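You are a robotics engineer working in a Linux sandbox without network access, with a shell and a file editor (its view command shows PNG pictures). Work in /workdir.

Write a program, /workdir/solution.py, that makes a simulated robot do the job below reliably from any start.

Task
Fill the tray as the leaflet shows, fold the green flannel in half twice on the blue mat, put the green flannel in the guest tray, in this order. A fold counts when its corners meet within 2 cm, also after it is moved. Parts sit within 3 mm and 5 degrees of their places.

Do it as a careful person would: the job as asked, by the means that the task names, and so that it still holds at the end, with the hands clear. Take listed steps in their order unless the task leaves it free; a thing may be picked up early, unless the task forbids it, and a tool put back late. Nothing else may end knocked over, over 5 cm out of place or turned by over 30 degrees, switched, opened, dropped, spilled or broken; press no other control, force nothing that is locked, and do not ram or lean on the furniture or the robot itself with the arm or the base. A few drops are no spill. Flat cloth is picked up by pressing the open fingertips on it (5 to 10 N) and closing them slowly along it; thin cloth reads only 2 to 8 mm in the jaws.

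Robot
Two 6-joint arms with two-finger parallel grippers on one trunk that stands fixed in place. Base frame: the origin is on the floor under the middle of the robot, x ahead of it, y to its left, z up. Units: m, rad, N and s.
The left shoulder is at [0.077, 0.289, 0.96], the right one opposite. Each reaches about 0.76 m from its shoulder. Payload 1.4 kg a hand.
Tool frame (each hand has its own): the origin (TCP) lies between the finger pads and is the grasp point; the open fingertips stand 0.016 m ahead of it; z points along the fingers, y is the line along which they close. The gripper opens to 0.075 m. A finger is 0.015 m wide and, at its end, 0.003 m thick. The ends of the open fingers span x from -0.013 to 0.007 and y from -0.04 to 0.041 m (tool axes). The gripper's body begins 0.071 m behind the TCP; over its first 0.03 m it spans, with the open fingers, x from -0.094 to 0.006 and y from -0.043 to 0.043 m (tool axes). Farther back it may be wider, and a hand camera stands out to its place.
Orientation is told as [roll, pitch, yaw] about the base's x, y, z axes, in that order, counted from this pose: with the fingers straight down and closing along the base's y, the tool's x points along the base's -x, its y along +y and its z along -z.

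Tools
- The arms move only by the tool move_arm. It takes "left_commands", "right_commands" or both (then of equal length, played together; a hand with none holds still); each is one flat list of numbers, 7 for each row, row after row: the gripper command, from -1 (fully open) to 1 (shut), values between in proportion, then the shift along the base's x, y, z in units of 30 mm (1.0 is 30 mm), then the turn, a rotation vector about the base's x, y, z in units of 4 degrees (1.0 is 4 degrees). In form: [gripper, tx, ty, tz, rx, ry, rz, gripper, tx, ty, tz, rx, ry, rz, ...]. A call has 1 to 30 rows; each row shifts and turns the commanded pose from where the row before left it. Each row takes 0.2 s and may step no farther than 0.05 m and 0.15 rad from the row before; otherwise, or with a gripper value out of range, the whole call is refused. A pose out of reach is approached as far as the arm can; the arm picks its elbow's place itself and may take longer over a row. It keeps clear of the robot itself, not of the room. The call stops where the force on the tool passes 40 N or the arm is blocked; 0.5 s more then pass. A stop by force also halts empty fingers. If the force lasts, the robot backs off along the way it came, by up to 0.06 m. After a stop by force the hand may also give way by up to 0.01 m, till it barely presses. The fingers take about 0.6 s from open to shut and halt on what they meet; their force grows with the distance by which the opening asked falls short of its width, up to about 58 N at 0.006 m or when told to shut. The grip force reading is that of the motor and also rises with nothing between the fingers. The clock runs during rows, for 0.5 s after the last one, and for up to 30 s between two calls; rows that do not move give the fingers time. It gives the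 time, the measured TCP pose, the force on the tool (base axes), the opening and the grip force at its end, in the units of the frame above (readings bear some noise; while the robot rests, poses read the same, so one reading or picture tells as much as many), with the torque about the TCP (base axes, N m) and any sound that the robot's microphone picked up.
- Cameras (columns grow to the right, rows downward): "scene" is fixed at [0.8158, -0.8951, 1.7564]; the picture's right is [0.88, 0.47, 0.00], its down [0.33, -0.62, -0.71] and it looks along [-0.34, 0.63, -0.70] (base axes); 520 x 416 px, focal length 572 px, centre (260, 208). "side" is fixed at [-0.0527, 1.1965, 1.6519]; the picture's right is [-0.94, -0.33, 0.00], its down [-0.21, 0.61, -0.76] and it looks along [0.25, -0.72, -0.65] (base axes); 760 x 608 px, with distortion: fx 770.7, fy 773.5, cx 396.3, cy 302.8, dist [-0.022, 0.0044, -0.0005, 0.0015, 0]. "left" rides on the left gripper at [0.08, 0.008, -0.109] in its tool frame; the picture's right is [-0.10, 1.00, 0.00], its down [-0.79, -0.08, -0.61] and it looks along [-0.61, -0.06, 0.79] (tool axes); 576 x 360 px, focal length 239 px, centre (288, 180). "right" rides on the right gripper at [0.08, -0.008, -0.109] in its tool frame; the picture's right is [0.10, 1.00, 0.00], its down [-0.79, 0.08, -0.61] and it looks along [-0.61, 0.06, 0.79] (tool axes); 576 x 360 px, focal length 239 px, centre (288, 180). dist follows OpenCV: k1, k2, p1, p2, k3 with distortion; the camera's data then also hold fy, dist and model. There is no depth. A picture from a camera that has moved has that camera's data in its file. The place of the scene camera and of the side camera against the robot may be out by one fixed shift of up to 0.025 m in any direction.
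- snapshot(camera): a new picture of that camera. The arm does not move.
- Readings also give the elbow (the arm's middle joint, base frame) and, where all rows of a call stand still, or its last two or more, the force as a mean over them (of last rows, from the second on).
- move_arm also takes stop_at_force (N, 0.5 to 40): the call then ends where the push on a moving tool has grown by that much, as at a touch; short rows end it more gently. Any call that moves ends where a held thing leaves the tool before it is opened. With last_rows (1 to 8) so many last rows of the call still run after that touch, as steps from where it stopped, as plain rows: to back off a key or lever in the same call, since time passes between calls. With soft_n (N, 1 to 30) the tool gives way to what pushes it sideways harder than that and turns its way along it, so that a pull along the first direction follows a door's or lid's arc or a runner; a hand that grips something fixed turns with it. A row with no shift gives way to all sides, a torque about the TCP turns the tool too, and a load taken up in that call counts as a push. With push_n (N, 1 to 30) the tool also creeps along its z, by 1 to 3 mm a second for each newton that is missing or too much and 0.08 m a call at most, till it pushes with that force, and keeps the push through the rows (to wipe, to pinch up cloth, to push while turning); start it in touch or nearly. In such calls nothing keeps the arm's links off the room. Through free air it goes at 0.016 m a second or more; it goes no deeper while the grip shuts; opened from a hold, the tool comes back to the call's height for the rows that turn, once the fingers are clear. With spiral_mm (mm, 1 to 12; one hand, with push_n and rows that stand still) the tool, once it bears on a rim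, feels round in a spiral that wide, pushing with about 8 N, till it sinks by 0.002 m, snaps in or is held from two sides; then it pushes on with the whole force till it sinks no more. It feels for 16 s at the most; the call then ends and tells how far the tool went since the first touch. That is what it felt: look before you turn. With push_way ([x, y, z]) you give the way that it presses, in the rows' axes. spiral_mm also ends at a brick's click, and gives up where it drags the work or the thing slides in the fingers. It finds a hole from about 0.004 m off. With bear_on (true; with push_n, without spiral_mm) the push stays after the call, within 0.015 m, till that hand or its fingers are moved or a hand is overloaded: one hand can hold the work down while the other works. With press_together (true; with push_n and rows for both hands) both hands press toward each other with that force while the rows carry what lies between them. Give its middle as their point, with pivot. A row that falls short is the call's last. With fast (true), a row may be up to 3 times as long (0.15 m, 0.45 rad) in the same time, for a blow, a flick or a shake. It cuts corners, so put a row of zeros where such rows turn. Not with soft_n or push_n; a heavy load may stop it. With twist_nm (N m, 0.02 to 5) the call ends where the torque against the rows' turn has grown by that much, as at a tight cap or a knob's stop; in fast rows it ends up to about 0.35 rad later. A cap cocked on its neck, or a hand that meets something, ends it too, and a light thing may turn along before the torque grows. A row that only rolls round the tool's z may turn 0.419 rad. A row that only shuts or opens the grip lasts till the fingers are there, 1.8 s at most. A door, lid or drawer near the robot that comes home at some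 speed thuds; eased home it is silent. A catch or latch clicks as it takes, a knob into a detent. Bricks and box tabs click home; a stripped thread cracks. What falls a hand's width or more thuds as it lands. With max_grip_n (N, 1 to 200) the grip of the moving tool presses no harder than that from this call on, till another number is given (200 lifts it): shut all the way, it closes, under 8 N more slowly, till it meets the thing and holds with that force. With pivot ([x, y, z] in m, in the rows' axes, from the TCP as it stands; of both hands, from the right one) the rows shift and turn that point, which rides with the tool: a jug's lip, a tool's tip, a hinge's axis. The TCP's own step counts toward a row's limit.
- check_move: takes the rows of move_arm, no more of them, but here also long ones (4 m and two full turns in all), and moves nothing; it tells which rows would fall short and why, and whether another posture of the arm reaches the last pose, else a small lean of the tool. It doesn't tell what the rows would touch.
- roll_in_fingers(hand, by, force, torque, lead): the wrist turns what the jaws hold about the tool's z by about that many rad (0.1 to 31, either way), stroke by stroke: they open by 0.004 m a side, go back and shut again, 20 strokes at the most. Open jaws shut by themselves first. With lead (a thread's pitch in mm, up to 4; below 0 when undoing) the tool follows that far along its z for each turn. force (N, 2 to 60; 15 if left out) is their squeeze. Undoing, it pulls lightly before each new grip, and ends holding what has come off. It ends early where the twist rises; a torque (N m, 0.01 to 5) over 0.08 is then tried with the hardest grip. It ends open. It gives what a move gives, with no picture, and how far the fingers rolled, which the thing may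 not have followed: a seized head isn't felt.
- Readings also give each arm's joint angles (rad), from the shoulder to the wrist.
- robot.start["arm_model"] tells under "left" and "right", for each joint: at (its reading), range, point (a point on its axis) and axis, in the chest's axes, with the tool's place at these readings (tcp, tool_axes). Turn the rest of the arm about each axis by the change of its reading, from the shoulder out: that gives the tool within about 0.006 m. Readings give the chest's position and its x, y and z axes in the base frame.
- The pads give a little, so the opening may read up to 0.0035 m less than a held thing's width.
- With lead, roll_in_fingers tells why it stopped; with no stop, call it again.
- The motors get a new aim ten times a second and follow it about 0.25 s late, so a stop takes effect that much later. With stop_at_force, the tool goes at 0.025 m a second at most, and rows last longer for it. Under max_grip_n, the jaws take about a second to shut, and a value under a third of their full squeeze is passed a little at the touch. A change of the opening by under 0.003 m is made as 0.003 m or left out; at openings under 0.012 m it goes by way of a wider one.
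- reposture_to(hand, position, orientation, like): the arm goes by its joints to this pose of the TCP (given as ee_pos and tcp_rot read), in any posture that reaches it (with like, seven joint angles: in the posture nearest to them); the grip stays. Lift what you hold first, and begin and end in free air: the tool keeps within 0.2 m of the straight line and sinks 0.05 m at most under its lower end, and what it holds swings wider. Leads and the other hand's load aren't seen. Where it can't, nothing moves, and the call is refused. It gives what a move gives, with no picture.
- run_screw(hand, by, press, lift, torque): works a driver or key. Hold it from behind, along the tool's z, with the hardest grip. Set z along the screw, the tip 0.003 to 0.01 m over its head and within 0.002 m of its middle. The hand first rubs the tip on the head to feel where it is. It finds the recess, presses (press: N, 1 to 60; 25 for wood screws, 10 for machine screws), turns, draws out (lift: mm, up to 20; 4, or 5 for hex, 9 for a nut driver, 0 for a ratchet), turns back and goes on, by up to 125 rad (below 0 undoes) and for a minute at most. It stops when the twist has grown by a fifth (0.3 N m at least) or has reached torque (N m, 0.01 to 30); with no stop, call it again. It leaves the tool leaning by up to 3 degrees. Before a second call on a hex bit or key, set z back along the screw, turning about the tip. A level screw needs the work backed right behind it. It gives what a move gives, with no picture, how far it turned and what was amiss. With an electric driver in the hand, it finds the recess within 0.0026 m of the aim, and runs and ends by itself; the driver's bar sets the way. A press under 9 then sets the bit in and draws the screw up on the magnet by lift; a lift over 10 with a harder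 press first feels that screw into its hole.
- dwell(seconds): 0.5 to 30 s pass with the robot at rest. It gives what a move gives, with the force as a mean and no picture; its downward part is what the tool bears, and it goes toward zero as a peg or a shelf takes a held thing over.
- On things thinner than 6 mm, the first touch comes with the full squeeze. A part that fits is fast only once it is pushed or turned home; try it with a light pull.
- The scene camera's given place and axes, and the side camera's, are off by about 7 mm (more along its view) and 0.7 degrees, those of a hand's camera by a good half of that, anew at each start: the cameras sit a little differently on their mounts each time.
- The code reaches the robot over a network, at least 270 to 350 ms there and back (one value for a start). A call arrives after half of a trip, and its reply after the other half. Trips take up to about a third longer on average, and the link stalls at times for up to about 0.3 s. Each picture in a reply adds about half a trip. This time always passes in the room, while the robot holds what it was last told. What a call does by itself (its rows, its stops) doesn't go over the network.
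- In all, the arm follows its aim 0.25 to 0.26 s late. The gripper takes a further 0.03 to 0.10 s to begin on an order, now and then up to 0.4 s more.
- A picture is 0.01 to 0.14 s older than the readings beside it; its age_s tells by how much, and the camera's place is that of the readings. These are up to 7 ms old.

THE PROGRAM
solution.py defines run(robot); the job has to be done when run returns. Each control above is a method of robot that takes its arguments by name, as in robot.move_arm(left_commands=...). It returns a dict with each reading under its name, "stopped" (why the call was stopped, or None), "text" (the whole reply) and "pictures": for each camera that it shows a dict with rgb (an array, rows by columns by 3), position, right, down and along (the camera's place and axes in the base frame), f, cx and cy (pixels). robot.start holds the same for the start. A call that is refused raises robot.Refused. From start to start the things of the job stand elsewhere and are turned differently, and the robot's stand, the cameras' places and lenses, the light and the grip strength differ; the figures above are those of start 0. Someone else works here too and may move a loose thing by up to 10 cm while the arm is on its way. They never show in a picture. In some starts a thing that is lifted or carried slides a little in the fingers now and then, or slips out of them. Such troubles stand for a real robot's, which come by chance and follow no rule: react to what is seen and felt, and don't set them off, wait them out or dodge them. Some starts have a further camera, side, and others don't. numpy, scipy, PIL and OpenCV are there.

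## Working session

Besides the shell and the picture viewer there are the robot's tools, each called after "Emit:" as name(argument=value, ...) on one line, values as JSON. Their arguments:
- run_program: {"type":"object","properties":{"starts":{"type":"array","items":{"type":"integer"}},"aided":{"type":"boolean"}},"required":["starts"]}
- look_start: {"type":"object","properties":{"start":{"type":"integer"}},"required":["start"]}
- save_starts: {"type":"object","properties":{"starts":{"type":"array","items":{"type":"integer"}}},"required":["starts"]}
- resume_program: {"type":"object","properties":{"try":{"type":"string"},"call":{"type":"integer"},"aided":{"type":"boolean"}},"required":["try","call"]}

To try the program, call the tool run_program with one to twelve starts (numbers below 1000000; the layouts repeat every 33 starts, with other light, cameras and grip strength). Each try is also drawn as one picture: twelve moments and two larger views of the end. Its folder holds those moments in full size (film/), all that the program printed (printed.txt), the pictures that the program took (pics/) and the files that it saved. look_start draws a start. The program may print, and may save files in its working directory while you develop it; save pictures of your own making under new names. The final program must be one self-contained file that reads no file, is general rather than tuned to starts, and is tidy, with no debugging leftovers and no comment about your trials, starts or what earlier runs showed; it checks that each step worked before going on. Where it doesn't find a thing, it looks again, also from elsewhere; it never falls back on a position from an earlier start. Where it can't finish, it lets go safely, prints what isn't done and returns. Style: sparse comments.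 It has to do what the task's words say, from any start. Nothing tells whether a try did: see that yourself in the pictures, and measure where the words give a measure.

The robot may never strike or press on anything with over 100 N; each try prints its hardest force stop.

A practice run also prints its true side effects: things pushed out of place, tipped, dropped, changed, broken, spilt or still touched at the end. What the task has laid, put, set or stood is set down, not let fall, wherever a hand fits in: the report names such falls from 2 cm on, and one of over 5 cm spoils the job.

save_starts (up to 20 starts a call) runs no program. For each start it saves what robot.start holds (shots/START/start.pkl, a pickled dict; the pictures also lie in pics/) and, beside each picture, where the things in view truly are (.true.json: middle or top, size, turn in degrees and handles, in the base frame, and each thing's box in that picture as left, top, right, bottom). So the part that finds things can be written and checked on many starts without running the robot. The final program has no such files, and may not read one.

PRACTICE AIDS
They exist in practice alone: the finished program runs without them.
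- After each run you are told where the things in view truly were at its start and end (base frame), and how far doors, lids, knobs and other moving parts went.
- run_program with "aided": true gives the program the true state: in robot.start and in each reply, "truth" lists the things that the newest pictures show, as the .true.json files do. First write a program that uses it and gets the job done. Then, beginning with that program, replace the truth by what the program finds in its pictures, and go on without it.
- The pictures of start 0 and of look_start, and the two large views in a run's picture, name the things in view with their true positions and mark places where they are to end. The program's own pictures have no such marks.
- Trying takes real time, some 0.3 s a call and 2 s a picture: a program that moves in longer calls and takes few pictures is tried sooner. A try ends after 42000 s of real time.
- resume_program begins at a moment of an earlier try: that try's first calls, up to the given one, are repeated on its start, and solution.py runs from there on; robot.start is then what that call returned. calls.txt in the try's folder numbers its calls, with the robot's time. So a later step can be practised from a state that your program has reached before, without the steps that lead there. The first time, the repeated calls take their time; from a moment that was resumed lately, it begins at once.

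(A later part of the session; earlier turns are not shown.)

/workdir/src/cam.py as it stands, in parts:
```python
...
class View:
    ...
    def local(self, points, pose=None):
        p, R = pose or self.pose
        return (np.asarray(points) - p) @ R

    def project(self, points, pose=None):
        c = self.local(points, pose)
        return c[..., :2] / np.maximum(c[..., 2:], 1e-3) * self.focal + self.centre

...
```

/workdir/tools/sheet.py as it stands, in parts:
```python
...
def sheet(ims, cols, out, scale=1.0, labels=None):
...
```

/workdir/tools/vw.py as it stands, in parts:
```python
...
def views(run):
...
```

```bash
cd /workdir; cat src/y0.py src/y1.py src/y2.py src/y3.py; cat tools/short.py tools/vw.py tools/g3.py tools/fake.py tools/env.py tools/sheet.py
```

```text
JOINT_STIFFNESS = np.array([130.0, 78, 135, 24, 50, 20])
SHEET = 0.31

def tip_of(pose): return pose[0] + TIP * pose[1][:, 2]
def tip_pose(tip, R): return np.asarray(tip, float) - TIP * R[:, 2], R
def resync(rig, arm, pose):
    rig.call('reposture_to', hand=arm.hand, position=pose[0].tolist(), orientation=Rot.from_matrix(pose[1] @ DOWN).as_euler('xyz').tolist())
    arm.aim = pose
    say('resync', gap(arm.read, pose) * 1000)
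def give(arm, pose):
    tool, points, axes = chain(arm.hand, arm.joints_for(pose))
    return (np.cross(axes, tip_of(tool) - points)[:, 2] ** 2 / JOINT_STIFFNESS).sum()
def pinch_pose(arm, xy, heading, z=TABLE):
    for lean in np.arange(0, 0.9, 0.04):
        pose = tip_pose(at(xy, z), tool_rot(heading, lean))
        if arm.reaches(pose, 0.05) and arm.reaches(shifted(pose, 0.03 * UP), 0.03): return pose
def hold(arm, tip, heading, lean=0.0, toward=None):
    way = facing(arm.hand, tip) if toward is None else toward
    for l in np.arange(lean, 1.8, 0.02):
        pose = tip_pose(tip, tool_rot(way, l, wrap(heading - way)))
        if arm.reaches(pose, 0.04): return pose
    raise Trouble(f'no hold pose {arm.hand} {tip}')
def best_heading(arm, xy, closing):
    return min((wrap(closing + k * np.pi / 2) for k in (-1, 1)), key=lambda h: abs(wrap(h - facing(arm.hand, xy))))
def pinch2(rig, arm, xy, heading, width, force=7, top=0.005, pics=False, swing=True):
    pose = pinch_pose(arm, xy, heading, TABLE + top)
    if pose is None: raise Trouble('no pinch pose')
    if swing: rig.swing(arm, [arm.joints_for(hold(arm, at(xy, TABLE + 0.085), heading))], opening=width)
    near = shifted(pose, 0.014 * UP)
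    rig.line(arm, shifted(pose, 0.03 * UP), near, pace=0.02, opening=width)
    miss = at((near[0] - arm.pose[0])[:2], 0)
    depth = 0.003 + force * give(arm, pose)
    f0 = arm.force
    rig.line(arm, shifted(pose, 0.7 * miss - depth * UP), pace=0.01, rest=1)
    t1, f1 = tip_of(arm.pose) - at(xy, TABLE), arm.force
    if pics: rig.look(arm)
    if not rig.jaws(arm, 0, rows=min(10, int(width / 0.005))): rig.jaws(arm, 0)
    t2, f2 = tip_of(arm.pose) - at(xy, TABLE), arm.force
    if pics: rig.look(arm)
    say('pinch', arm.hand, 'lean %.2f depth %.0f' % (np.arccos(-pose[1][2, 2]), depth * 1000), (t1 * 1000).round(), (t2 * 1000).round(), 'f', f0[2], f1[2], f2[2], 'open', arm.opening)
    return pose
def tips_path(rig, paths, headings, pace=0.03, step=0.03, **kw):
    """paths: hand -> tip points"""
    chains = {h: np.array([tip_of(rig.arms[h].aimed())] + list(p)) for h, p in paths.items()}
    n = np.maximum(1, np.ceil(np.max([norm(np.diff(c, axis=0)) for c in chains.values()], 0) / step)).astype(int)
    out = {}
    for h, c in chains.items():
        arm = rig.arms[h]
        pts = [a + (b - a) * (k + 1) / m for a, b, m in zip(c, c[1:], n) for k in range(m)]
        R0 = arm.aimed()[1]
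        h0 = headings[h] if np.ndim(headings[h]) == 0 else headings[h][0]
        hs = np.linspace(*(headings[h] if np.ndim(headings[h]) else (h0, h0)), len(pts) + 1)
        poses = [hold(arm, p, hh) for p, hh in zip(pts, hs[1:])]
        off = turn_vec(R0 @ hold(arm, c[0], h0)[1].T)
        out[h] = []
        for k, (p, pose) in enumerate(zip(pts, poses)):
            blend = tip_pose(p, turn(off * max(0, 1 - (k + 1) / 3)) @ pose[1])
            out[h].append(blend if arm.reaches(blend, 0.01) else pose)
    return rig.follow(out, pace, **kw)
def rel(rig, arm, k): return ((corners(rig)[k] - tip_of(arm.pose)) * 1000).round()

def run(robot):
    rig, L, R = resume(robot, '011_start10/rig_68.pkl')
    resync(rig, R, PARK['right']); resync(rig, L, L.read)
    x0, y0 = rig.world.mat[:2] - MAT_HALF
    say('mat corner', x0, y0); tell('start')
    for k in (2, 3, 1):
        cs = corners(rig)[:, :2]; c = cs[k]
        b = unit(unit(cs[(k + 1) % 4] - c) + unit(cs[k - 1] - c)); xy = c + 0.022 * b
        pose = pinch2(rig, L, xy, best_heading(L, xy, bearing(b)), 0.06)
        rig.line(L, shifted(pose, 0.035 * UP)); rig.look(L)
        say('held', L.opening, rel(rig, L, k))
        rig.line(L, shifted(pose, at(-0.008 * b, 0.006)), pace=0.02)
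        release(rig, L, 0.05); rig.look(L); tell('after')
    survey(rig, L, np.array([0.42, 0.33]))
    save_rig(rig, DEV['tray'])
    lo, hi = square(rig)
    ids = [int(norm(corners(rig)[:, :2] - c).argmin()) for c in (lo[0], hi[0], lo[1], hi[1])]
    ex = unit(lo[1] - lo[0] + hi[1] - hi[0]); ey = np.array([-ex[1], ex[0]])
    head = bearing(ey)
    pl = pinch2(rig, L, hi[0] + 0.018 * ex - 0.012 * ey, head, 0.055, pics=True); rig.line(L, shifted(pl, 0.012 * UP))
    pr = pinch2(rig, R, lo[0] + 0.018 * ex + 0.012 * ey, head, 0.055, pics=True); rig.line(R, shifted(pr, 0.012 * UP))
    rig.look(R); say('held', L.opening, R.opening, rel(rig, L, ids[1]), rel(rig, R, ids[0])); need(L); need(R)
    span = norm(pl[0] - pr[0]) - 0.005
    xa, ya = max(x0 + 0.03, 0.26), y0 + 0.04
    H = {'left': np.pi / 2, 'right': np.pi / 2}
    def both(*pts, **kw):
        return tips_path(rig, {'right': [[xa + x, ya, TABLE + z] for x, z in pts], 'left': [[xa + x, ya + span, TABLE + z] for x, z in pts]}, H, **kw)
    def status(tag):
        shots(rig, tag, ('left', 'right')); say('   ', L.opening, R.opening, L.force, R.force, rel(rig, L, ids[1]), rel(rig, R, ids[0]), 'tips', tip_of(L.pose), tip_of(R.pose))
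    both((0.08, 0.12), (0.08, 0.31), (-0.03, 0.31), rest=4); status('hang')
    save_rig(rig, DEV['tray'])
    l = tip_of(R.pose)[2] - corners(rig)[:, 2].min(); say('l', l)
    both((-0.03, l + 0.008), (0.03, l - 0.015), (0.18, l - 0.16), pace=0.025); status('half')
    far = corners(rig)[ids[2:]]
    e = far[:, 0].mean() - xa
    both((e + 0.10, 0.085), (e + 0.055, 0.04), pace=0.02); status('over')
    tips_path(rig, {'right': [far[0] + [0.035, 0.012, 0.014]], 'left': [far[1] + [0.035, -0.012, 0.014]]}, H, pace=0.015); status('down')
    rig.send({h: [rig.arms[h].aim] * 4 for h in SIDE}, {h: np.linspace(1, -0.35, 5)[1:] for h in SIDE}); status('open')
    tips_path(rig, {h: [tip_of(rig.arms[h].aimed()) + 0.07 * UP] for h in SIDE}, H, pace=0.02); status('up')
    rig.swing(R, [R.joints_for(hold_pose(R, np.array([0.3, -0.1, 0.98]), 0.4)), ik('right', PARK['right'])])
    survey(rig, L, np.array([xa + 0.1, ya + 0.15]))
    save_rig(rig, DEV['tray'])

def run(robot):
    rig, L, R = resume(robot, '015_start10/rig_156.pkl')
    lo, hi = square(rig)
    a, b = lo.mean(0), hi.mean(0)
    ey = unit(b - a); ex = np.array([ey[1], -ey[0]]); head = bearing(ex)
    ids = np.argsort(corners(rig)[:, 1])
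    across_ = 0.07
    length = norm(b - a)
    pose = pinch2(rig, L, a + across_ * ex + 0.02 * ey, head, 0.06, force=7)
    def P(y, z, roll): return tip_pose(at(a + across_ * ex + y * ey, TABLE + z), rz(head) @ rx(-roll) @ DOWN)
    def go(*pts, **kw): rig.line(L, *[P(*p) for p in pts], **kw)
    def status(tag):
        shots(rig, tag, ('left',)); say('   ', L.opening, rel(rig, L, ids[0]), rel(rig, L, ids[1]), 'tips', tip_of(L.pose))
    go((0.022, 0.02, 0), (0.05, 0.065, 0.2), (0.1, 0.1, 0.5), (0.155, 0.115, 0.8), pace=0.02); status('top'); need(L)
    go((0.21, 0.095, 1.0), (length - 0.06, 0.06, 1.05), pace=0.02); status('over')
    go((length - 0.048, 0.036, 1.05), pace=0.015); status('down')
    rig.jaws(L, 0.035, rows=4); status('open')
    go((length - 0.02, 0.036, 1.05), pace=0.01); status('out')
    go((length + 0.03, 0.04, 1.05), pace=0.01); status('out2')
    go((length + 0.04, 0.1, 0.5), pace=0.02)
    survey(rig, L, b + [0.07, -0.07], False)
    save_rig(rig, DEV['tray'])

def run(robot):
    rig, L, R = resume(robot, '015_start10/rig_156.pkl')
    lo, hi = square(rig)
    a, b = lo.mean(0), hi.mean(0)
    ey = unit(b - a); ex = np.array([ey[1], -ey[0]]); head = bearing(ex)
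    ids = np.argsort(corners(rig)[:, 1])
    across_ = 0.07
    length = norm(b - a)
    pose = pinch2(rig, L, a + across_ * ex + 0.02 * ey, head, 0.06, force=7)
    def P(y, z, roll): return tip_pose(at(a + across_ * ex + y * ey, TABLE + z), rz(head) @ rx(-roll) @ DOWN)
    def go(*pts, **kw): rig.line(L, *[P(*p) for p in pts], **kw)
    def status(tag):
        shots(rig, tag, ('left',)); say('   ', L.opening, rel(rig, L, ids[0]), rel(rig, L, ids[1]), 'tips', tip_of(L.pose))
    go((0.022, 0.02, 0), (0.05, 0.065, 0.2), (0.1, 0.1, 0.5), (0.155, 0.115, 0.8), pace=0.02); need(L)
    go((0.21, 0.095, 1.0), (length - 0.06, 0.06, 1.05), pace=0.02)
    go((length - 0.048, 0.036, 1.05), pace=0.015)
    rig.jaws(L, 0.035, rows=4)
    go((length - 0.02, 0.036, 0.95), (length + 0.02, 0.04, 0.85), pace=0.01)
    go((length + 0.03, 0.1, 0.4), pace=0.02)
    survey(rig, L, b + [0.07, -0.07], False)
    save_rig(rig, DEV['tray'])
    spine = b - 0.158 * ey + 0.075 * ex
    pose = pinch2(rig, L, spine + 0.025 * ey, head, 0.075, force=8, top=0.015, pics=True)
    rig.line(L, shifted(pose, 0.03 * UP), pace=0.015); status('held'); need(L)
    bay = rig.world.tray[:2] + BAY
    def G(*pts, **kw): tips_path(rig, {'left': [at(p, TABLE + z) for p, z in pts]}, {'left': head}, **kw)
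    G((spine + 0.06 * ey, 0.12), (spine + 0.08 * ey, 0.18), pace=0.02, rest=2); status('hang')
    l = tip_of(L.pose)[2] - corners(rig)[:, 2].min(); say('l', l)
    G((bay + [0, 0.085], 0.18), (bay + [0, 0.085], l + 0.018), pace=0.025); status('above')
    G((bay + [0, 0.04], l), (bay + [0, -0.02], 0.07), (bay + [0, -0.05], 0.03), pace=0.015); status('down')
    rig.jaws(L, 0.06, rows=4); status('open')
    G((bay + [0, -0.05], 0.1), pace=0.02)
    survey(rig, L, bay, False); say('bay', bay)
import sys,re,glob,ast,numpy as np
for d in sorted(glob.glob(f'/workdir/runs/{sys.argv[1]}*'),key=lambda d:int(d.split('start')[-1].split('_')[0])):
    print('==',d.split('/')[-1])
    for l in open(d+'/say.txt').read().split('\n')[int(sys.argv[2]):]:
        if len(sys.argv)>3 and not re.search(sys.argv[3],l): continue
        if "{'centre'" in l:
            i=l.index('{'); t=ast.literal_eval(l[i:])
            l=l[:i]+' '.join('(%d,%d,%d)'%(round(c[0]*1e3),round(c[1]*1e3),round((c[2]-.74)*1e3)) for c in t['own_corners'])+f" open {t.get('lies_open')}"
        if l.strip(): print(l[:200])
from env import *
use('kin','cam','world')
def views(run):
    out=[]
    with open((glob.glob(f'/workdir/runs/{run}/views.pkl') or glob.glob(f'/workdir/runs/{run}*/views.pkl'))[0],'rb') as f:
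        while True:
            try: d=pickle.load(f)
            except EOFError: break
            v=object.__new__(View); v.__dict__.update(d); v.rgb=cv2.imdecode(d['png'],1)
            v.colour = v.rgb.astype(np.float32) + 4
            v.light = v.colour[..., 0] + v.colour[..., 1]
            v.blue = (v.colour[..., 2] - v.colour[..., 0]) / (1.5 * np.percentile(v.colour[::4, ::4], 75))
            v.free = np.ones(v.rgb.shape[:2], np.uint8)
            logs=np.log(cv2.GaussianBlur(v.colour,(0,0),0.8)); v.hues=(logs[...,1:2]-logs[...,::2]-getattr(v,'cast',0)).astype(np.float32)
            if hasattr(v,'mount'): v.mask_gripper(v.mount,v.opening)
            out.append(v)
    return out
def tile(v,w=400,h=260):
    im=v.rgb
    if v.camera in('scene','side'):
        t=[t for t in v.truth or [] if t['name']=='green flannel']
        c=v.project(np.array(t[0]['centre']) if t else np.array([.38,.33,.8]))
        s=0.5*v.focal[0]/norm(v.pose[0]-[.38,.33,.8])/h*1.1
        return cv2.warpAffine(im,np.array([[s,0,c[0]-s*w/2],[0,s,c[1]-s*h/2]]),(w,h),flags=cv2.WARP_INVERSE_MAP|cv2.INTER_CUBIC)
    return cv2.resize(im,(w,round(w*360/576)),interpolation=cv2.INTER_AREA)
if __name__=='__main__':
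    V=views(sys.argv[1])
    if ',' in sys.argv[2]: ns=[int(n) for n in sys.argv[2].split(',') if n]; V=[v for v in V if v.n in ns]
    else:
        lo,hi=int(sys.argv[2]),int(sys.argv[3])
        cams=sys.argv[4].split(',') if len(sys.argv)>4 else None
        V=[v for v in V if lo<=v.n<=hi and (cams is None or v.camera in cams)]
    V=V[:24]
    sheet([tile(v) for v in V],min(4,len(V)),'/workdir/v/a.png',1,[f'{v.n} {v.camera}' for v in V]); print([v.n for v in V])
from vw import *
use('outline')
import types
def draw(o,V,scale=1):
    xs, ys = (a + o.STEP * np.arange(n) for a, n in zip(o.origin, o.mask.shape))
    P=np.stack(np.broadcast_arrays(xs[:, None], ys[None], TABLE + .005), -1)
    im=np.zeros(P.shape,np.uint8)
    for v in V[::-1]:
        uv=v.project(P); k=v.sees(uv)&(v.local(P)[...,2]>0.03); im[k]=sample(v.rgb,uv)[k]
    im[o.unseen]//=2
    px=lambda p:tuple(int(a) for a in np.round((p-o.origin)/o.STEP)[::-1])
    if o.found:
        for p,h in zip(o.points,o.hidden): cv2.circle(im,px(p),0,(255,0,0) if h else (255,255,255))
        for c in o.corners(): cv2.circle(im,px(c.tip),4,(255,255,0) if c.square else (255,0,255),1)
    t=[t for t in V[0].truth or [] if t['name']=='green flannel']; m=[t for t in V[0].truth or [] if t['name']=='blue mat']
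    if t and m:
        off=V[0].world[1][:2]-m[0]['top'][:2]
        for k,c in enumerate(t[0]['own_corners']):
            cv2.drawMarker(im,px(np.array(c[:2])+off),(255,0,0) if c[2]<.752 else (255,128,0),cv2.MARKER_TILTED_CROSS,5)
    return np.ascontiguousarray(im[20:270,120:390][::-1,::-1])
def outline(V,**k): return Outline(types.SimpleNamespace(mat=V[0].world[1]),V,**k)
if __name__=='__main__':
    ims=[];lab=[]
    for spec in sys.argv[1:]:
        run,groups=spec.split(':'); A={v.n:v for v in views(run)}
        for g in groups.split(','):
            V=[A[int(n)] for n in g.split('+')]; o=outline(V); ims.append(draw(o,V)); lab.append(g)
            print(g,'area %.3f'%(o.area/SHEET**2),[(tuple((c.tip*1000).round().astype(int).tolist()),round(np.degrees(c.angle)),round(c.blunt*1000),round(c.bent*1000,1)) for c in o.corners() if c.seen])
    sheet(ims,6,'/workdir/v/a.png',1,lab)
"""A kinematic stand-in for the robot, for catching slips of the pen offline."""
from env import *
use('kin','cam','world','rig','setup','outline','cloth')
def fake_rig(s):
    d=load(s); T=truth(s)
    class Robot:
        start=d
        class Refused(Exception): pass
    rig=Rig(Robot())
    rig.world=World(np.r_[T['guest tray']['centre'][:2],0],np.r_[T['blue mat']['top'][:2],0])
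    def put(arm,pose):
        arm.aim=arm.read=pose; q=ik(arm.hand,pose)
        if q is None or slack(q)<-0.021: raise Trouble('ik')
        arm.q=q; arm.unsure=False
    rig.low=9
    def send(commands,grips=None,rest=0,**o):
        for k in range(max(map(len,commands.values()))):
            for h,ps in commands.items():
                a=rig.arms[h]; p=ps[min(k,len(ps)-1)]; g=gap(p,a.aim)
                if norm(g[:3])>.08 or norm(g[3:])>.25: raise Trouble(f'step {norm(g[:3]):.3f} {norm(g[3:]):.3f}')
                put(a,p)
            for h in commands: rig.low=min(rig.low,rig.clearance(rig.arms[h],[rig.arms[h].q],table=False))
        for h,g in (grips or {}).items():
            a=rig.arms[h]; a.grip=float(np.ravel(g)[-1]); a.opening=max(0.004,JAW*(1-a.grip)/2)
        return True
    rig.send=send
    for h,a in rig.arms.items(): put(a,PARKED[h])
    return rig
if __name__=='__main__':
  import traceback
  seen=set()
  for s in range(33):
    key=tuple(truth(s)['blue mat']['top'])
    if key in seen: continue
    seen.add(key)
    rig=fake_rig(s); f=Flannel(rig); L,R=f.left,f.right; rig.look=lambda a:None; out=[]
    def step(n,fn):
        rig.low=9
        try: fn(); out.append(f'{n}:{rig.low*1000:.0f}')
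        except Exception as e: out.append(f'{n}:!{e}')
    for y in (.06,.26): step('sv',lambda:rig.travel(L,f.hold(L,[max(f.mat_corner[0]+.08,.3),f.mat_corner[1]+y,1.0],ACROSS)))
    c=np.array(truth(s)['green flannel']['centre'][:2])
    step('P',lambda:f.pinch(L,f.pinch_along(L,c+[.06,0],AHEAD,.008,.5),.055))
    step('up',lambda:f.carry({L: [tip_of(L.aimed()) + 0.1 * UP, at(f.station + [0.04, 0.06], TABLE + 0.47)]}, {L: 0.3}))
    tip=tip_of(L.pose); way = unit(tip[:2] - arm_base('right')[:2] + [0.25, 0])
    step('see',lambda:rig.travel(R,tip_pose(at(tip[:2] - 0.27 * way, TABLE + 0.27), tool_rot(bearing(way), 0.95))))
    step('park',lambda:rig.park(R))
    step('trail',lambda:f.trail(.4,towards(.6)))
    step('hov',lambda:rig.travel(R, R.leaning(shifted(f.pinch_pose(R, f.station, ACROSS), 0.09 * UP + [-0.02, 0.0, 0])), opening=JAW))
    step('tail',lambda:f.pinch(R,f.pinch_along(R,f.station+.03,towards(.6)),.058))
    step('lay',lambda:f.lay(.34))
    step('put',lambda:(f.carry({L: [at(tip_of(L.aimed())[:2] + [0.05, -0.02], TABLE + 0.015)]}),f.let_go(L)))
    step('sv',lambda:rig.travel(L,f.hold(L,[max(f.mat_corner[0]+.08,.3),f.mat_corner[1]+.12,1.0],ACROSS)))
    step('apex',lambda:f.pinch(L,f.pinch_along(L,f.station+[.03,.13],AHEAD),.058))
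    for h in (ACROSS,0,-.8): step('lay',lambda:f.lay(.26,{L:ACROSS,R:h}))
    step('down',lambda:f.put_down(.26))
    print(s,f.mat_corner.round(2),(f.station-f.mat_corner).round(3),' '.join(out))
import sys; sys.path[:0]=['/workdir/tools']
from sheet import *
def use(*names):
    g=sys._getframe(1).f_globals
    for n in names: exec(compile(open(f'/workdir/src/{n}.py').read(),f'/workdir/src/{n}.py','exec'),g)
np.set_printoptions(precision=4,suppress=True,linewidth=170)
def ortho(v,x0,x1,y0,y1,z,res,img=None):
    xs=np.arange(x1,x0,-res); ys=np.arange(y1,y0,-res)
    P=np.stack(np.broadcast_arrays(xs[:,None],ys[None],z),-1)
    uv=v.project(P).astype(np.float32)
    return cv2.remap(v.rgb if img is None else img,uv,None,cv2.INTER_CUBIC)
import sys, pickle, numpy as np, cv2
def sheet(ims, cols, out, scale=1.0, labels=None):
    ims=[cv2.resize(i,None,fx=scale,fy=scale,interpolation=cv2.INTER_CUBIC if scale>1 else cv2.INTER_AREA) if scale!=1 else i.copy() for i in ims]
    h=max(i.shape[0] for i in ims); w=max(i.shape[1] for i in ims)
    rows=(len(ims)+cols-1)//cols
    S=np.zeros((rows*h,cols*w,3),np.uint8)
    for k,i in enumerate(ims):
        if i.ndim==2: i=np.dstack([i]*3)
        i=np.ascontiguousarray(i)
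        if labels is not None: cv2.putText(i,str(labels[k]),(4,16),cv2.FONT_HERSHEY_SIMPLEX,0.55,(255,255,0),2)
        S[k//cols*h:k//cols*h+i.shape[0],k%cols*w:k%cols*w+i.shape[1]]=i
    cv2.imwrite(out,S[...,::-1])
def load(s): return pickle.load(open(f'/workdir/shots/{s}/start.pkl','rb'))
def load(s):
    d=pickle.load(open(f'/workdir/shots/{s}/start.pkl','rb'))
    d.update(d['pictures']); return d
import json,glob
def truth(s):
    T={}
    for f in glob.glob(f'/workdir/shots/{s}/pics/*.true.json'):
        for t in json.load(open(f))['things']:
            n=t['name']+('_top' if 'top' in t and t['name']=='guest tray' else '')
            T.setdefault(n,t)
    return T
```

```bash
cd /workdir; for s in 3 5 15 31 18; do echo "== $s"; cut -c1-260 runs/019_start$s/say.txt | tail -14; done
```

```text
== 3
[40 98s] Traceback (most recent call last):
  File "solution.py", line 1366, in run
    try: _run(Spy(robot))
         ~~~~^^^^^^^^^^^^
  File "solution.py", line 1303, in run
    tip = f.take_tail(way)
  File "solution.py", line 1246, in take_tail
    return tip if self.pinch(arm, self.pinch_along(arm, tip + 0.022 * inward, inward), 0.058) else None
                                  ~~~~~~~~~~~~~~~~^^^^^^^^^^^^^^^^^^^^^^^^^^^^^^^^^^^
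  File "solution.py", line 1148, in pinch_along
    raise Trouble(f'the {arm.hand} hand cannot pinch the flannel where it lies')
<run_path>.Trouble: the right hand cannot pinch the flannel where it lies

[40 98s] cpu 2.995581925
== 5
[40 103s] Traceback (most recent call last):
  File "solution.py", line 1366, in run
    try: _run(Spy(robot))
         ~~~~^^^^^^^^^^^^
  File "solution.py", line 1303, in run
    tip = f.take_tail(way)
  File "solution.py", line 1246, in take_tail
    return tip if self.pinch(arm, self.pinch_along(arm, tip + 0.022 * inward, inward), 0.058) else None
                                  ~~~~~~~~~~~~~~~~^^^^^^^^^^^^^^^^^^^^^^^^^^^^^^^^^^^
  File "solution.py", line 1148, in pinch_along
    raise Trouble(f'the {arm.hand} hand cannot pinch the flannel where it lies')
<run_path>.Trouble: the right hand cannot pinch the flannel where it lies

[40 103s] cpu 3.14663395
== 15
  File "solution.py", line 1366, in run
    try: _run(Spy(robot))
         ~~~~^^^^^^^^^^^^
  File "solution.py", line 1303, in run
    tip = f.take_tail(way)
  File "solution.py", line 1240, in take_tail
    self.rig.travel(arm, arm.leaning(shifted(self.pinch_pose(arm, self.station, ACROSS), 0.09 * UP + [-0.02, 0.0, 0])), opening=JAW)
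                                     ~~~~~~~^^^^^^^^^^^^^^^^^^^^^^^^^^^^^^^^^^^^^^^^^^^^^^^^^^^^^^^^^^^^^^^^^^^^^^^^^
  File "solution.py", line 81, in shifted
    return pose[0] + shift, pose[1]
           ~~~~^^^
TypeError: 'NoneType' object is not subscriptable

[38 93s] cpu 2.714219564
== 31
[40 94s] Traceback (most recent call last):
  File "solution.py", line 1366, in run
    try: _run(Spy(robot))
         ~~~~^^^^^^^^^^^^
  File "solution.py", line 1303, in run
    tip = f.take_tail(way)
  File "solution.py", line 1246, in take_tail
    return tip if self.pinch(arm, self.pinch_along(arm, tip + 0.022 * inward, inward), 0.058) else None
                                  ~~~~~~~~~~~~~~~~^^^^^^^^^^^^^^^^^^^^^^^^^^^^^^^^^^^
  File "solution.py", line 1148, in pinch_along
    raise Trouble(f'the {arm.hand} hand cannot pinch the flannel where it lies')
<run_path>.Trouble: the right hand cannot pinch the flannel where it lies

[40 94s] cpu 3.156593286
== 18
[56 141s] apex [0.4136 0.2074] [0.999 0.044]
[56 141s] apex {'centre': [0.519, 0.23, 0.77], 'own_corners': [[0.467, 0.126, 0.883], [0.431, 0.258, 0.747], [0.558, 0.352, 0.751], [0.471, 0.189, 0.801]], 'top_z': 0.883, 'lies_open': 0.27}
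[56 141s] Traceback (most recent call last):
  File "solution.py", line 1366, in run
    try: _run(Spy(robot))
         ~~~~^^^^^^^^^^^^
  File "solution.py", line 1314, in run
    ok = f.pinch(L, f.pinch_along(L, tip + 0.022 * inward, inward), 0.058)
                    ~~~~~~~~~~~~~^^^^^^^^^^^^^^^^^^^^^^^^^^^^^^^^^
  File "solution.py", line 1148, in pinch_along
    raise Trouble(f'the {arm.hand} hand cannot pinch the flannel where it lies')
<run_path>.Trouble: the left hand cannot pinch the flannel where it lies

[56 141s] cpu 4.2847651860000004
```

```bash
cd /workdir/tools; python3 short.py 019 0 '^\[' | cut -c1-190 | grep -v cpu
```

```text
== 019_start0
[24 49s] world [ 0.4527  0.0017 -0.0007] [ 0.478   0.4271 -0.0004] [0.455 0.    0.74 ]
[24 49s] station [0.338  0.1991] [0.268  0.1471]
[28 55s] heap (596,283,8) (507,253,3) (554,227,20) (446,427,4) open 0.22
[33 77s] P (3, array([-15.,  78., -12.]), 0.0047)
[36 87s] hang (419,239,192) (316,287,146) (423,246,351) (422,351,454) open 0.13
[36 87s] length 0.321 0.32229817862526644 0.0045
[40 105s] tail [0.3291 0.2592] [0.6745 0.7382] [0.338  0.1991]
[40 105s] tail (435,207,3) (338,250,5) (598,340,33) (635,410,103) open 0.29
[46 123s] taken (427,220,3) (347,247,24) (590,318,31) (636,410,103) open 0.29
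[46 123s] R (1, array([ -2., -29.,  11.]), 0.0045)
[49 132s] laid1 (427,337,14) (517,195,116) (544,408,5) (518,575,64) open 0.27
[50 132s] (3, array([-21.,  92., -53.]), 0.0045) (1, array([-11., -28.,   4.]), 0.0045)
[55 143s] apex [0.4274 0.3439] [0.9865 0.1638]
[55 143s] apex (427,337,14) (517,195,117) (545,407,3) (571,546,4) open 0.45
[61 166s] taken (447,330,27) (518,195,118) (544,406,3) (571,546,4) open 0.45
[61 166s] L True (0, array([ -4., -12.,  13.]), 0.0063)
[64 173s] STOP stopped in row 2 (left hand): the force on the tool changed by as much as was asked; the commanded pose now lies on the row's line, as far along as the tool got []
[65 173s] taut (412,440,339) (407,196,322) (392,222,63) (418,531,77) open 0.09
[65 173s] span 0.2326126226227496 [-3.1 -2.9 -2.4] [2.3 1.1 2. ] (0, array([ -4., -15.,  12.]), 0.006) (1, array([-11., -27.,   2.]), 0.0045)
[68 179s] laid 1.6 (538,432,132) (516,197,112) (365,203,3) (388,520,3) open 0.57
[72 191s] laid 0.0 (536,433,136) (502,216,118) (336,212,3) (399,523,3) open 0.59
[76 200s] laid -0.8 (536,427,136) (504,228,130) (339,198,3) (375,511,3) open 0.6
[84 232s] end (510,483,12) (501,198,10) (339,198,3) (375,511,3) open 0.73
== 019_start1
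[24 50s] world [ 0.5003 -0.1008 -0.0007] [ 0.5254  0.3245 -0.0001] [ 0.505 -0.1    0.74 ]
[24 50s] station [0.3854 0.0965] [0.3154 0.0445]
[28 56s] heap (609,267,8) (528,223,3) (589,216,10) (437,372,3) open 0.21
[33 78s] P (3, array([-33.,  77., -14.]), 0.0062)
[36 88s] hang (451,171,198) (365,178,156) (449,172,328) (467,227,400) open 0.13
[36 88s] length 0.318 0.3109508393907022 0.0048
[40 104s] tail [0.3746 0.1885] [0.7343 0.6788] [0.3854 0.0965]
[40 104s] tail (508,195,3) (382,178,16) (635,189,12) (665,308,77) open 0.28
[46 122s] taken (506,194,3) (400,186,32) (627,175,17) (670,308,77) open 0.27
[46 122s] R (1, array([  0., -20.,  16.]), 0.0068)
[49 131s] laid1 (450,239,5) (565,110,131) (596,270,9) (567,434,23) open 0.28
[50 131s] (3, array([-16.,  59., -91.]), 0.0046) (1, array([-14., -15.,  15.]), 0.0066)
[55 147s] apex [0.4409 0.2408] [ 0.9992 -0.0406]
[55 147s] apex (444,242,5) (566,109,130) (591,242,3) (635,443,8) open 0.4
[61 170s] taken (471,241,15) (566,107,130) (574,239,3) (651,434,10) open 0.42
[61 170s] L True (0, array([0., 4., 1.]), 0.0035)
[64 177s] STOP stopped in row 2 (left hand): the force on the tool changed by as much as was asked; the commanded pose now lies on the row's line, as far along as the tool got []
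[65 177s] taut (460,348,328) (454,110,336) (430,76,110) (507,362,51) open 0.15
[65 177s] span 0.22391952025885015 [-0.8 -2.  -0.9] [-0.4 -0.6 -0.1] (0, array([-2., -1.,  1.]), 0.0035) (1, array([-14., -15.,  13.]), 0.0066)
[68 183s] laid 1.6 (587,342,122) (563,112,125) (459,42,3) (425,355,3) open 0.5
[72 195s] laid 0.0 (588,346,120) (563,116,128) (408,50,3) (364,365,3) open 0.66
[76 204s] laid -0.8 (587,345,117) (565,120,129) (409,55,3) (365,370,3) open 0.65
[84 231s] end (529,371,9) (561,61,9) (409,55,3) (365,371,3) open 0.74
== 019_start3
[24 48s] world [0.4574 0.0054 0.0015] [0.4816 0.431  0.0019] [0.455 0.    0.74 ]
[24 48s] station [0.3416 0.203 ] [0.2716 0.151 ]
[28 54s] heap (556,386,5) (446,310,4) (504,294,4) (371,486,9) open 0.23
[33 71s] P (3, array([-16.,  70.,  -9.]), 0.0068)
[36 81s] hang (343,332,248) (290,263,140) (422,251,335) (430,299,479) open 0.14
[36 81s] length 0.342 0.32700162807331645 0.007
[40 98s] tail [0.3407 0.291 ] [0.7867 0.6174] [0.3416 0.203 ]
[40 98s] tail (503,370,4) (353,274,3) (585,343,24) (627,395,157) open 0.23
[40 98s] Traceback (most recent call last):
== 019_start5
[24 51s] world [ 0.5133  0.0509 -0.0034] [ 0.5394  0.4764 -0.0025] [0.505 0.05  0.74 ]
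[24 51s] station [0.3494 0.2084] [0.3294 0.1964]
[28 57s] heap (600,493,3) (539,367,3) (591,388,23) (418,483,3) open 0.26
[33 74s] P (3, array([-25.,  63., -13.]), 0.0046)
[36 86s] hang (418,282,175) (327,317,120) (427,233,328) (463,284,425) open 0.13
[36 86s] length 0.342 0.3448542556699231 0.004
[40 103s] tail [0.3295 0.2781] [0.6397 0.7686] [0.3494 0.2084]
[40 103s] tail (489,230,3) (322,272,5) (555,377,16) (646,359,107) open 0.27
[40 103s] Traceback (most recent call last):
== 019_start11
[24 50s] world [ 0.3609  0.048  -0.004 ] [ 0.3876  0.4734 -0.0036] [0.355 0.05  0.74 ]
[24 50s] station [0.27   0.2454] [0.1776 0.1934]
[28 56s] heap (505,470,27) (441,364,3) (496,391,18) (328,479,3) open 0.22
[33 73s] P (3, array([-19.,  65., -14.]), 0.0054)
[36 85s] hang (327,271,181) (254,359,126) (339,267,343) (371,303,414) open 0.12
[36 85s] length 0.33 0.339200089498067 0.0054
[40 103s] tail [0.2502 0.3164] [0.733  0.6802] [0.27   0.2454]
[40 103s] tail (397,264,3) (243,311,8) (494,388,23) (552,394,81) open 0.27
[41 105s] STOP None ['right hand out of reach, approached as far as the arm can: row 3 (row 3: the arm would meet the other arm; short by 0.013 m and 0.052 rad)']
[46 126s] taken (400,262,3) (262,313,20) (484,382,23) (552,394,81) open 0.26
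[46 126s] R (1, array([ -3., -25.,   5.]), 0.0051)
[49 135s] laid1 (343,382,12) (443,251,118) (468,469,3) (480,582,40) open 0.28
[50 135s] (3, array([ 22.,  43., -77.]), 0.0054) (1, array([ -8., -21.,   3.]), 0.0048)
[55 146s] apex [0.3497 0.3855] [0.9997 0.0259]
[55 146s] apex (339,385,13) (443,250,117) (470,453,3) (464,574,3) open 0.44
[61 164s] taken (366,378,17) (443,250,117) (464,449,3) (467,576,3) open 0.45
[61 164s] L True (0, array([-2., -7.,  2.]), 0.0054)
[64 171s] STOP stopped in row 2 (left hand): the force on the tool changed by as much as was asked; the commanded pose now lies on the row's line, as far along as the tool got []
[65 171s] taut (340,497,328) (336,251,322) (305,242,77) (333,548,61) open 0.14
[65 171s] span 0.23405239713770304 [-1.1 -2.5 -1. ] [4.2 2.2 3. ] (0, array([-2., -9., -1.]), 0.0054) (1, array([ -8., -21.,   0.]), 0.0048)
[68 178s] laid 1.6 (456,491,121) (444,253,112) (288,222,3) (260,538,3) open 0.63
[72 190s] laid 0.0 (456,491,119) (437,266,117) (249,233,3) (258,550,3) open 0.68
[76 200s] laid -0.8 (459,492,120) (439,269,123) (263,225,3) (256,543,3) open 0.67
[85 224s] end (404,527,9) (451,220,5) (264,225,3) (256,543,3) open 0.76
== 019_start15
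[24 48s] world [ 0.3509  0.1023 -0.0034] [ 0.3775  0.5278 -0.0033] [0.355 0.1   0.74 ]
[24 48s] station [0.27   0.2598] [0.1675 0.2478]
[28 54s] heap (562,461,4) (457,390,4) (496,349,6) (377,564,5) open 0.24
[33 70s] P (3, array([-29.,  74., -13.]), 0.0048)
[36 82s] hang (349,296,200) (258,339,155) (357,288,321) (364,309,405) open 0.13
[36 82s] length 0.303 0.3111113568939561 0.0048
[38 93s] Traceback (most recent call last):
== 019_start18
[24 50s] world [ 0.3954 -0.0984 -0.0019] [ 0.4211  0.3271 -0.0012] [ 0.405 -0.1    0.74 ]
[24 50s] station [0.2811 0.0991] [0.2111 0.0471]
[28 57s] heap (553,305,4) (493,182,3) (546,185,11) (366,314,3) open 0.24
[33 78s] P (3, array([-51.,  59., -16.]), 0.0047)
[36 88s] hang (376,172,216) (398,221,268) (336,228,423) (322,134,342) open 0.13
[36 88s] length 0.24 0.24880683777646673 0.0047
[39 105s] STOP None ['right hand out of reach, approached as far as the arm can: row 21 (row 21: the arm would meet the other arm; short by 0.026 m and 0.07 rad)']
[40 105s] tail [0.3135 0.122 ] [0.9008 0.4341] [0.2811 0.0991]
[40 105s] tail (321,121,6) (443,185,3) (550,278,6) (394,174,40) open 0.26
[46 121s] taken (336,139,31) (443,184,3) (554,272,4) (390,174,33) open 0.25
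[46 121s] R (0, array([-12.,   7.,  14.]), 0.0026)
[47 123s] STOP None ['left hand out of reach, approached as far as the arm can: row 4 (row 4: the arm would meet the other arm; short by 0.012 m and 0.052 rad)']
[49 129s] laid1 (468,127,144) (429,256,5) (538,353,37) (456,200,92) open 0.24
[50 129s] (3, array([ -22., -100.,  -24.]), 0.0044) (0, array([-20.,   4.,  14.]), 0.0026)
[55 141s] STOP stopped in row 8 (left hand): the arm was blocked (arm near the other arm); the commanded pose is now the measured one []
[56 141s] apex [0.4136 0.2074] [0.999 0.044]
[56 141s] apex (467,126,143) (431,258,7) (558,352,11) (471,189,61) open 0.27
[56 141s] Traceback (most recent call last):
== 019_start31
[24 48s] world [ 0.4563  0.0968 -0.0012] [ 0.4815  0.5223 -0.0005] [0.455 0.1   0.74 ]
[24 48s] station [0.2915 0.2543] [0.2715 0.2423]
[28 54s] heap (511,504,4) (443,394,3) (493,394,11) (313,527,3) open 0.24
[33 66s] P (3, array([-54.,  66., -16.]), 0.0044)
[36 77s] hang (374,298,193) (307,295,164) (330,295,314) (400,311,393) open 0.14
[36 77s] length 0.306 0.30323090775416095 0.0041
[40 94s] tail [0.3297 0.2914] [0.6981 0.716 ] [0.2915 0.2543]
[40 94s] tail (376,270,3) (342,294,3) (443,353,15) (596,422,43) open 0.3
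[40 94s] Traceback (most recent call last):
```

```bash
cd /workdir/tools; ls ../runs | tail -22 | tr '\n' ' '; python3 short.py 018 0 | cut -c1-200; python3 short.py 015 0 | tail -22 | cut -c1-200; tail -5 ../runs/019_start11/calls.txt | cut -c1-200; ls ../runs/019_start11
```

```text
011_start18 011_start23 011_start27 011_start3 011_start31 011_start5 012_start10 013_start10 014_start12 014_start4 015_start10 016_start10 017_start10 018_start10 019_start0 019_start1 019_start11 019_start15 019_start18 019_start3 019_start31 019_start5 == 018_start10
[161 356s] pinch left lean 0.00 depth 11 [ 2. -1.  5.] [0. 2. 5.] f 0.7 10.0 9.9 open 0.008
[169 374s] survey (239,454,9) (243,468,18) (245,446,23) (246,464,8) open 0.26
[175 386s] pinch left lean 0.00 depth 11 [ 0. -1. 11.] [-1.  5. 12.] f 1.3 7.2 7.2 open 0.0138
[178 389s] held (236,430,9) (238,444,18) (243,423,23) (243,440,8) open 0.21
[179 389s]     0.0135 [-80. 101. -24.] [-75.  80. -19.] tips [0.3071 0.3381 0.7819]
[182 394s] hang (247,410,71) (247,432,70) (243,431,102) (255,395,54) open 0.11
[183 394s]     0.0135 [ -71.   33. -107.] [-75.  33. -75.] tips [0.3073 0.3906 0.9164]
[183 394s] l 0.12239628700811023
[186 400s] above (279,99,35) (281,121,32) (275,120,65) (288,85,18) open 0.11
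[187 400s]     0.0135 [ -67.   36. -108.] [-73.  35. -76.] tips [0.3374 0.079  0.8804]
[190 406s] down (269,43,17) (277,66,24) (275,37,32) (276,53,16) open 0.21
[191 406s]     0.0135 [-72. 114.  -7.] [-74.  85.   1.] tips [ 0.3389 -0.0523  0.7712]
[194 409s] open (267,43,17) (274,67,24) (272,38,31) (274,54,16) open 0.25
[195 409s]     0.0603 [-77. 116.  -6.] [-79.  87.   1.] tips [ 0.3401 -0.0535  0.7697]
[198 415s] survey (267,43,17) (274,67,24) (272,38,31) (274,54,16) open 0.25
[198 415s] bay [ 0.3374 -0.0045]
[198 415s] cpu 1.280031264
[97 241s] held 0.0037 [-0. -1. -1.]
[101 247s] after (230,450,3) (263,143,3) (566,182,3) (537,490,3) open 0.98
[105 253s] survey (230,450,3) (263,143,3) (566,182,3) (537,490,3) open 0.98
[111 272s] pinch left lean 0.00 depth 8 [2. 1. 4.] [9. 2. 4.] f 1.2 8.5 6.5 open 0.006
[117 293s] STOP stopped in row 8 (right hand): the held thing left the tool; the commanded pose is now the measured one []
[119 295s] pinch right lean 0.04 depth 28 [-3. -1.  1.] [7. 4. 4.] f 1.0 8.4 0.8 open 0.0039
[121 297s] held 0.004 0.0039 [-5.  9. -0.] [ -9. -13.   0.]
[124 303s] hang (240,473,309) (236,173,299) (221,168,24) (235,475,29) open 0.1
[126 303s]     0.004 0.0039 [0.7 0.6 0.7] [1.3 2.9 1.3] [-3. 10.  1.] [ -2. -11.  -4.] tips [0.2321 0.4588 1.048 ] [0.2278 0.1798 1.0428]
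[126 303s] l 0.2787678211485374
[129 310s] half (450,477,120) (429,176,108) (254,164,9) (245,474,13) open 0.64
[131 310s]     0.004 0.0039 [-1.  -0.2  0.6] [5.8 9.  1.1] [-2. 12.  0.] [-13. -10.  -5.] tips [0.4417 0.4607 0.8599] [0.4317 0.1814 0.8531]
[134 315s] over (306,472,37) (295,172,33) (254,164,9) (245,474,13) open 0.51
[136 315s]     0.004 0.0039 [ 5.2  2.7 -2.3] [2.8 6.1 0.3] [-3.  9. -0.] [-12. -12.  -1.] tips [0.2985 0.4582 0.7773] [0.2968 0.1798 0.7742]
[139 319s] down (281,469,25) (276,165,18) (254,164,9) (246,474,14) open 0.51
[141 319s]     0.004 0.0039 [ 3.2  0.9 -0.1] [1.4 3.3 0.4] [-3. 10. -0.] [-16. -12.  -0.] tips [0.2734 0.4549 0.7651] [0.2811 0.1726 0.7582]
[144 325s] open (259,469,31) (254,162,10) (253,163,5) (246,474,13) open 0.51
[146 325s]     0.0507 0.0504 [ 0.  -0.3 -0.5] [-0.8 -1.8  0.4] [-24.  10.   6.] [-35. -12.  -8.] tips [0.2721 0.4545 0.765 ] [0.2783 0.1699 0.7579]
[149 329s] up (237,465,9) (254,162,10) (253,163,5) (244,475,10) open 0.51
[151 329s]     0.0507 0.0504 [-0.3 -0.3 -0.6] [ 5.  14.2  0.2] [-45.   6. -83.] [-31. -12. -75.] tips [0.2711 0.4545 0.8325] [0.2745 0.1692 0.8247]
[156 344s] survey (237,465,9) (254,162,10) (253,163,5) (244,475,10) open 0.51
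[156 344s] cpu 2.644070433
81 218.3 s move_arm
82 221.4 s move_arm
83 221.7 s snapshot
84 224.2 s move_arm
85 224.6 s snapshot
calls.txt
film
film.png
pics
printed.txt
rig_61.pkl
say.txt
solution.py
views.pkl
```

```bash
cd /workdir/tools; cat > crop.py <<'E'
from vw import *
# crop.py RUN n,n,.. half(m) : crops round the flannel's true corners
def crop(v,c,half,size=300):
    uv=v.project(c); s=half*v.focal[0]/max(v.local(c)[2],.03)/size*2
    return cv2.warpAffine(v.rgb,np.array([[s,0,uv[0]-s*size/2],[0,s,uv[1]-s*size/2]]),(size,size),flags=cv2.WARP_INVERSE_MAP|cv2.INTER_CUBIC)
def true_corners(v):
    t=[t for t in v.truth or [] if t['name']=='green flannel']; m=[t for t in v.truth or [] if t['name']=='blue mat']
    if not t: return None
    off=np.r_[v.world[1][:2]-m[0]['top'][:2],0] if m and hasattr(v,'world') else np.zeros(3)
    return np.array(t[0]['own_corners'])+off
E
python3 - <<'E'
import sys; sys.path.insert(0,'/workdir/tools')
from crop import *
ims=[];lab=[]
for run,ns in (('015_start10',(131,136,151,154,156)),('018_start10',(167,169,196,198))):
    V={v.n:v for v in views(run)}; print([(n,V[n].camera) for n in V if n>=ns[0]-2])
    for n in ns:
        if n in V: ims.append(V[n].rgb); lab.append(f'{n} {V[n].camera}')
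sheet(ims,3,'/workdir/v/a.png',1,lab)
E
```

```text
[(129, 'side'), (130, 'left'), (131, 'right'), (133, 'scene'), (134, 'side'), (135, 'left'), (136, 'right'), (138, 'scene'), (139, 'side'), (140, 'left'), (141, 'right'), (143, 'scene'), (144, 'side'), (145, 'left'), (146, 'right'), (148, 'scene'), (149, 'side'), (150, 'left'), (151, 'right'), (154, 'left'), (156, 'left')]
[(169, 'left'), (173, 'left'), (175, 'left'), (177, 'scene'), (178, 'side'), (179, 'left'), (181, 'scene'), (182, 'side'), (183, 'left'), (185, 'scene'), (186, 'side'), (187, 'left'), (189, 'scene'), (190, 'side'), (191, 'left'), (193, 'scene'), (194, 'side'), (195, 'left'), (198, 'left')]
```

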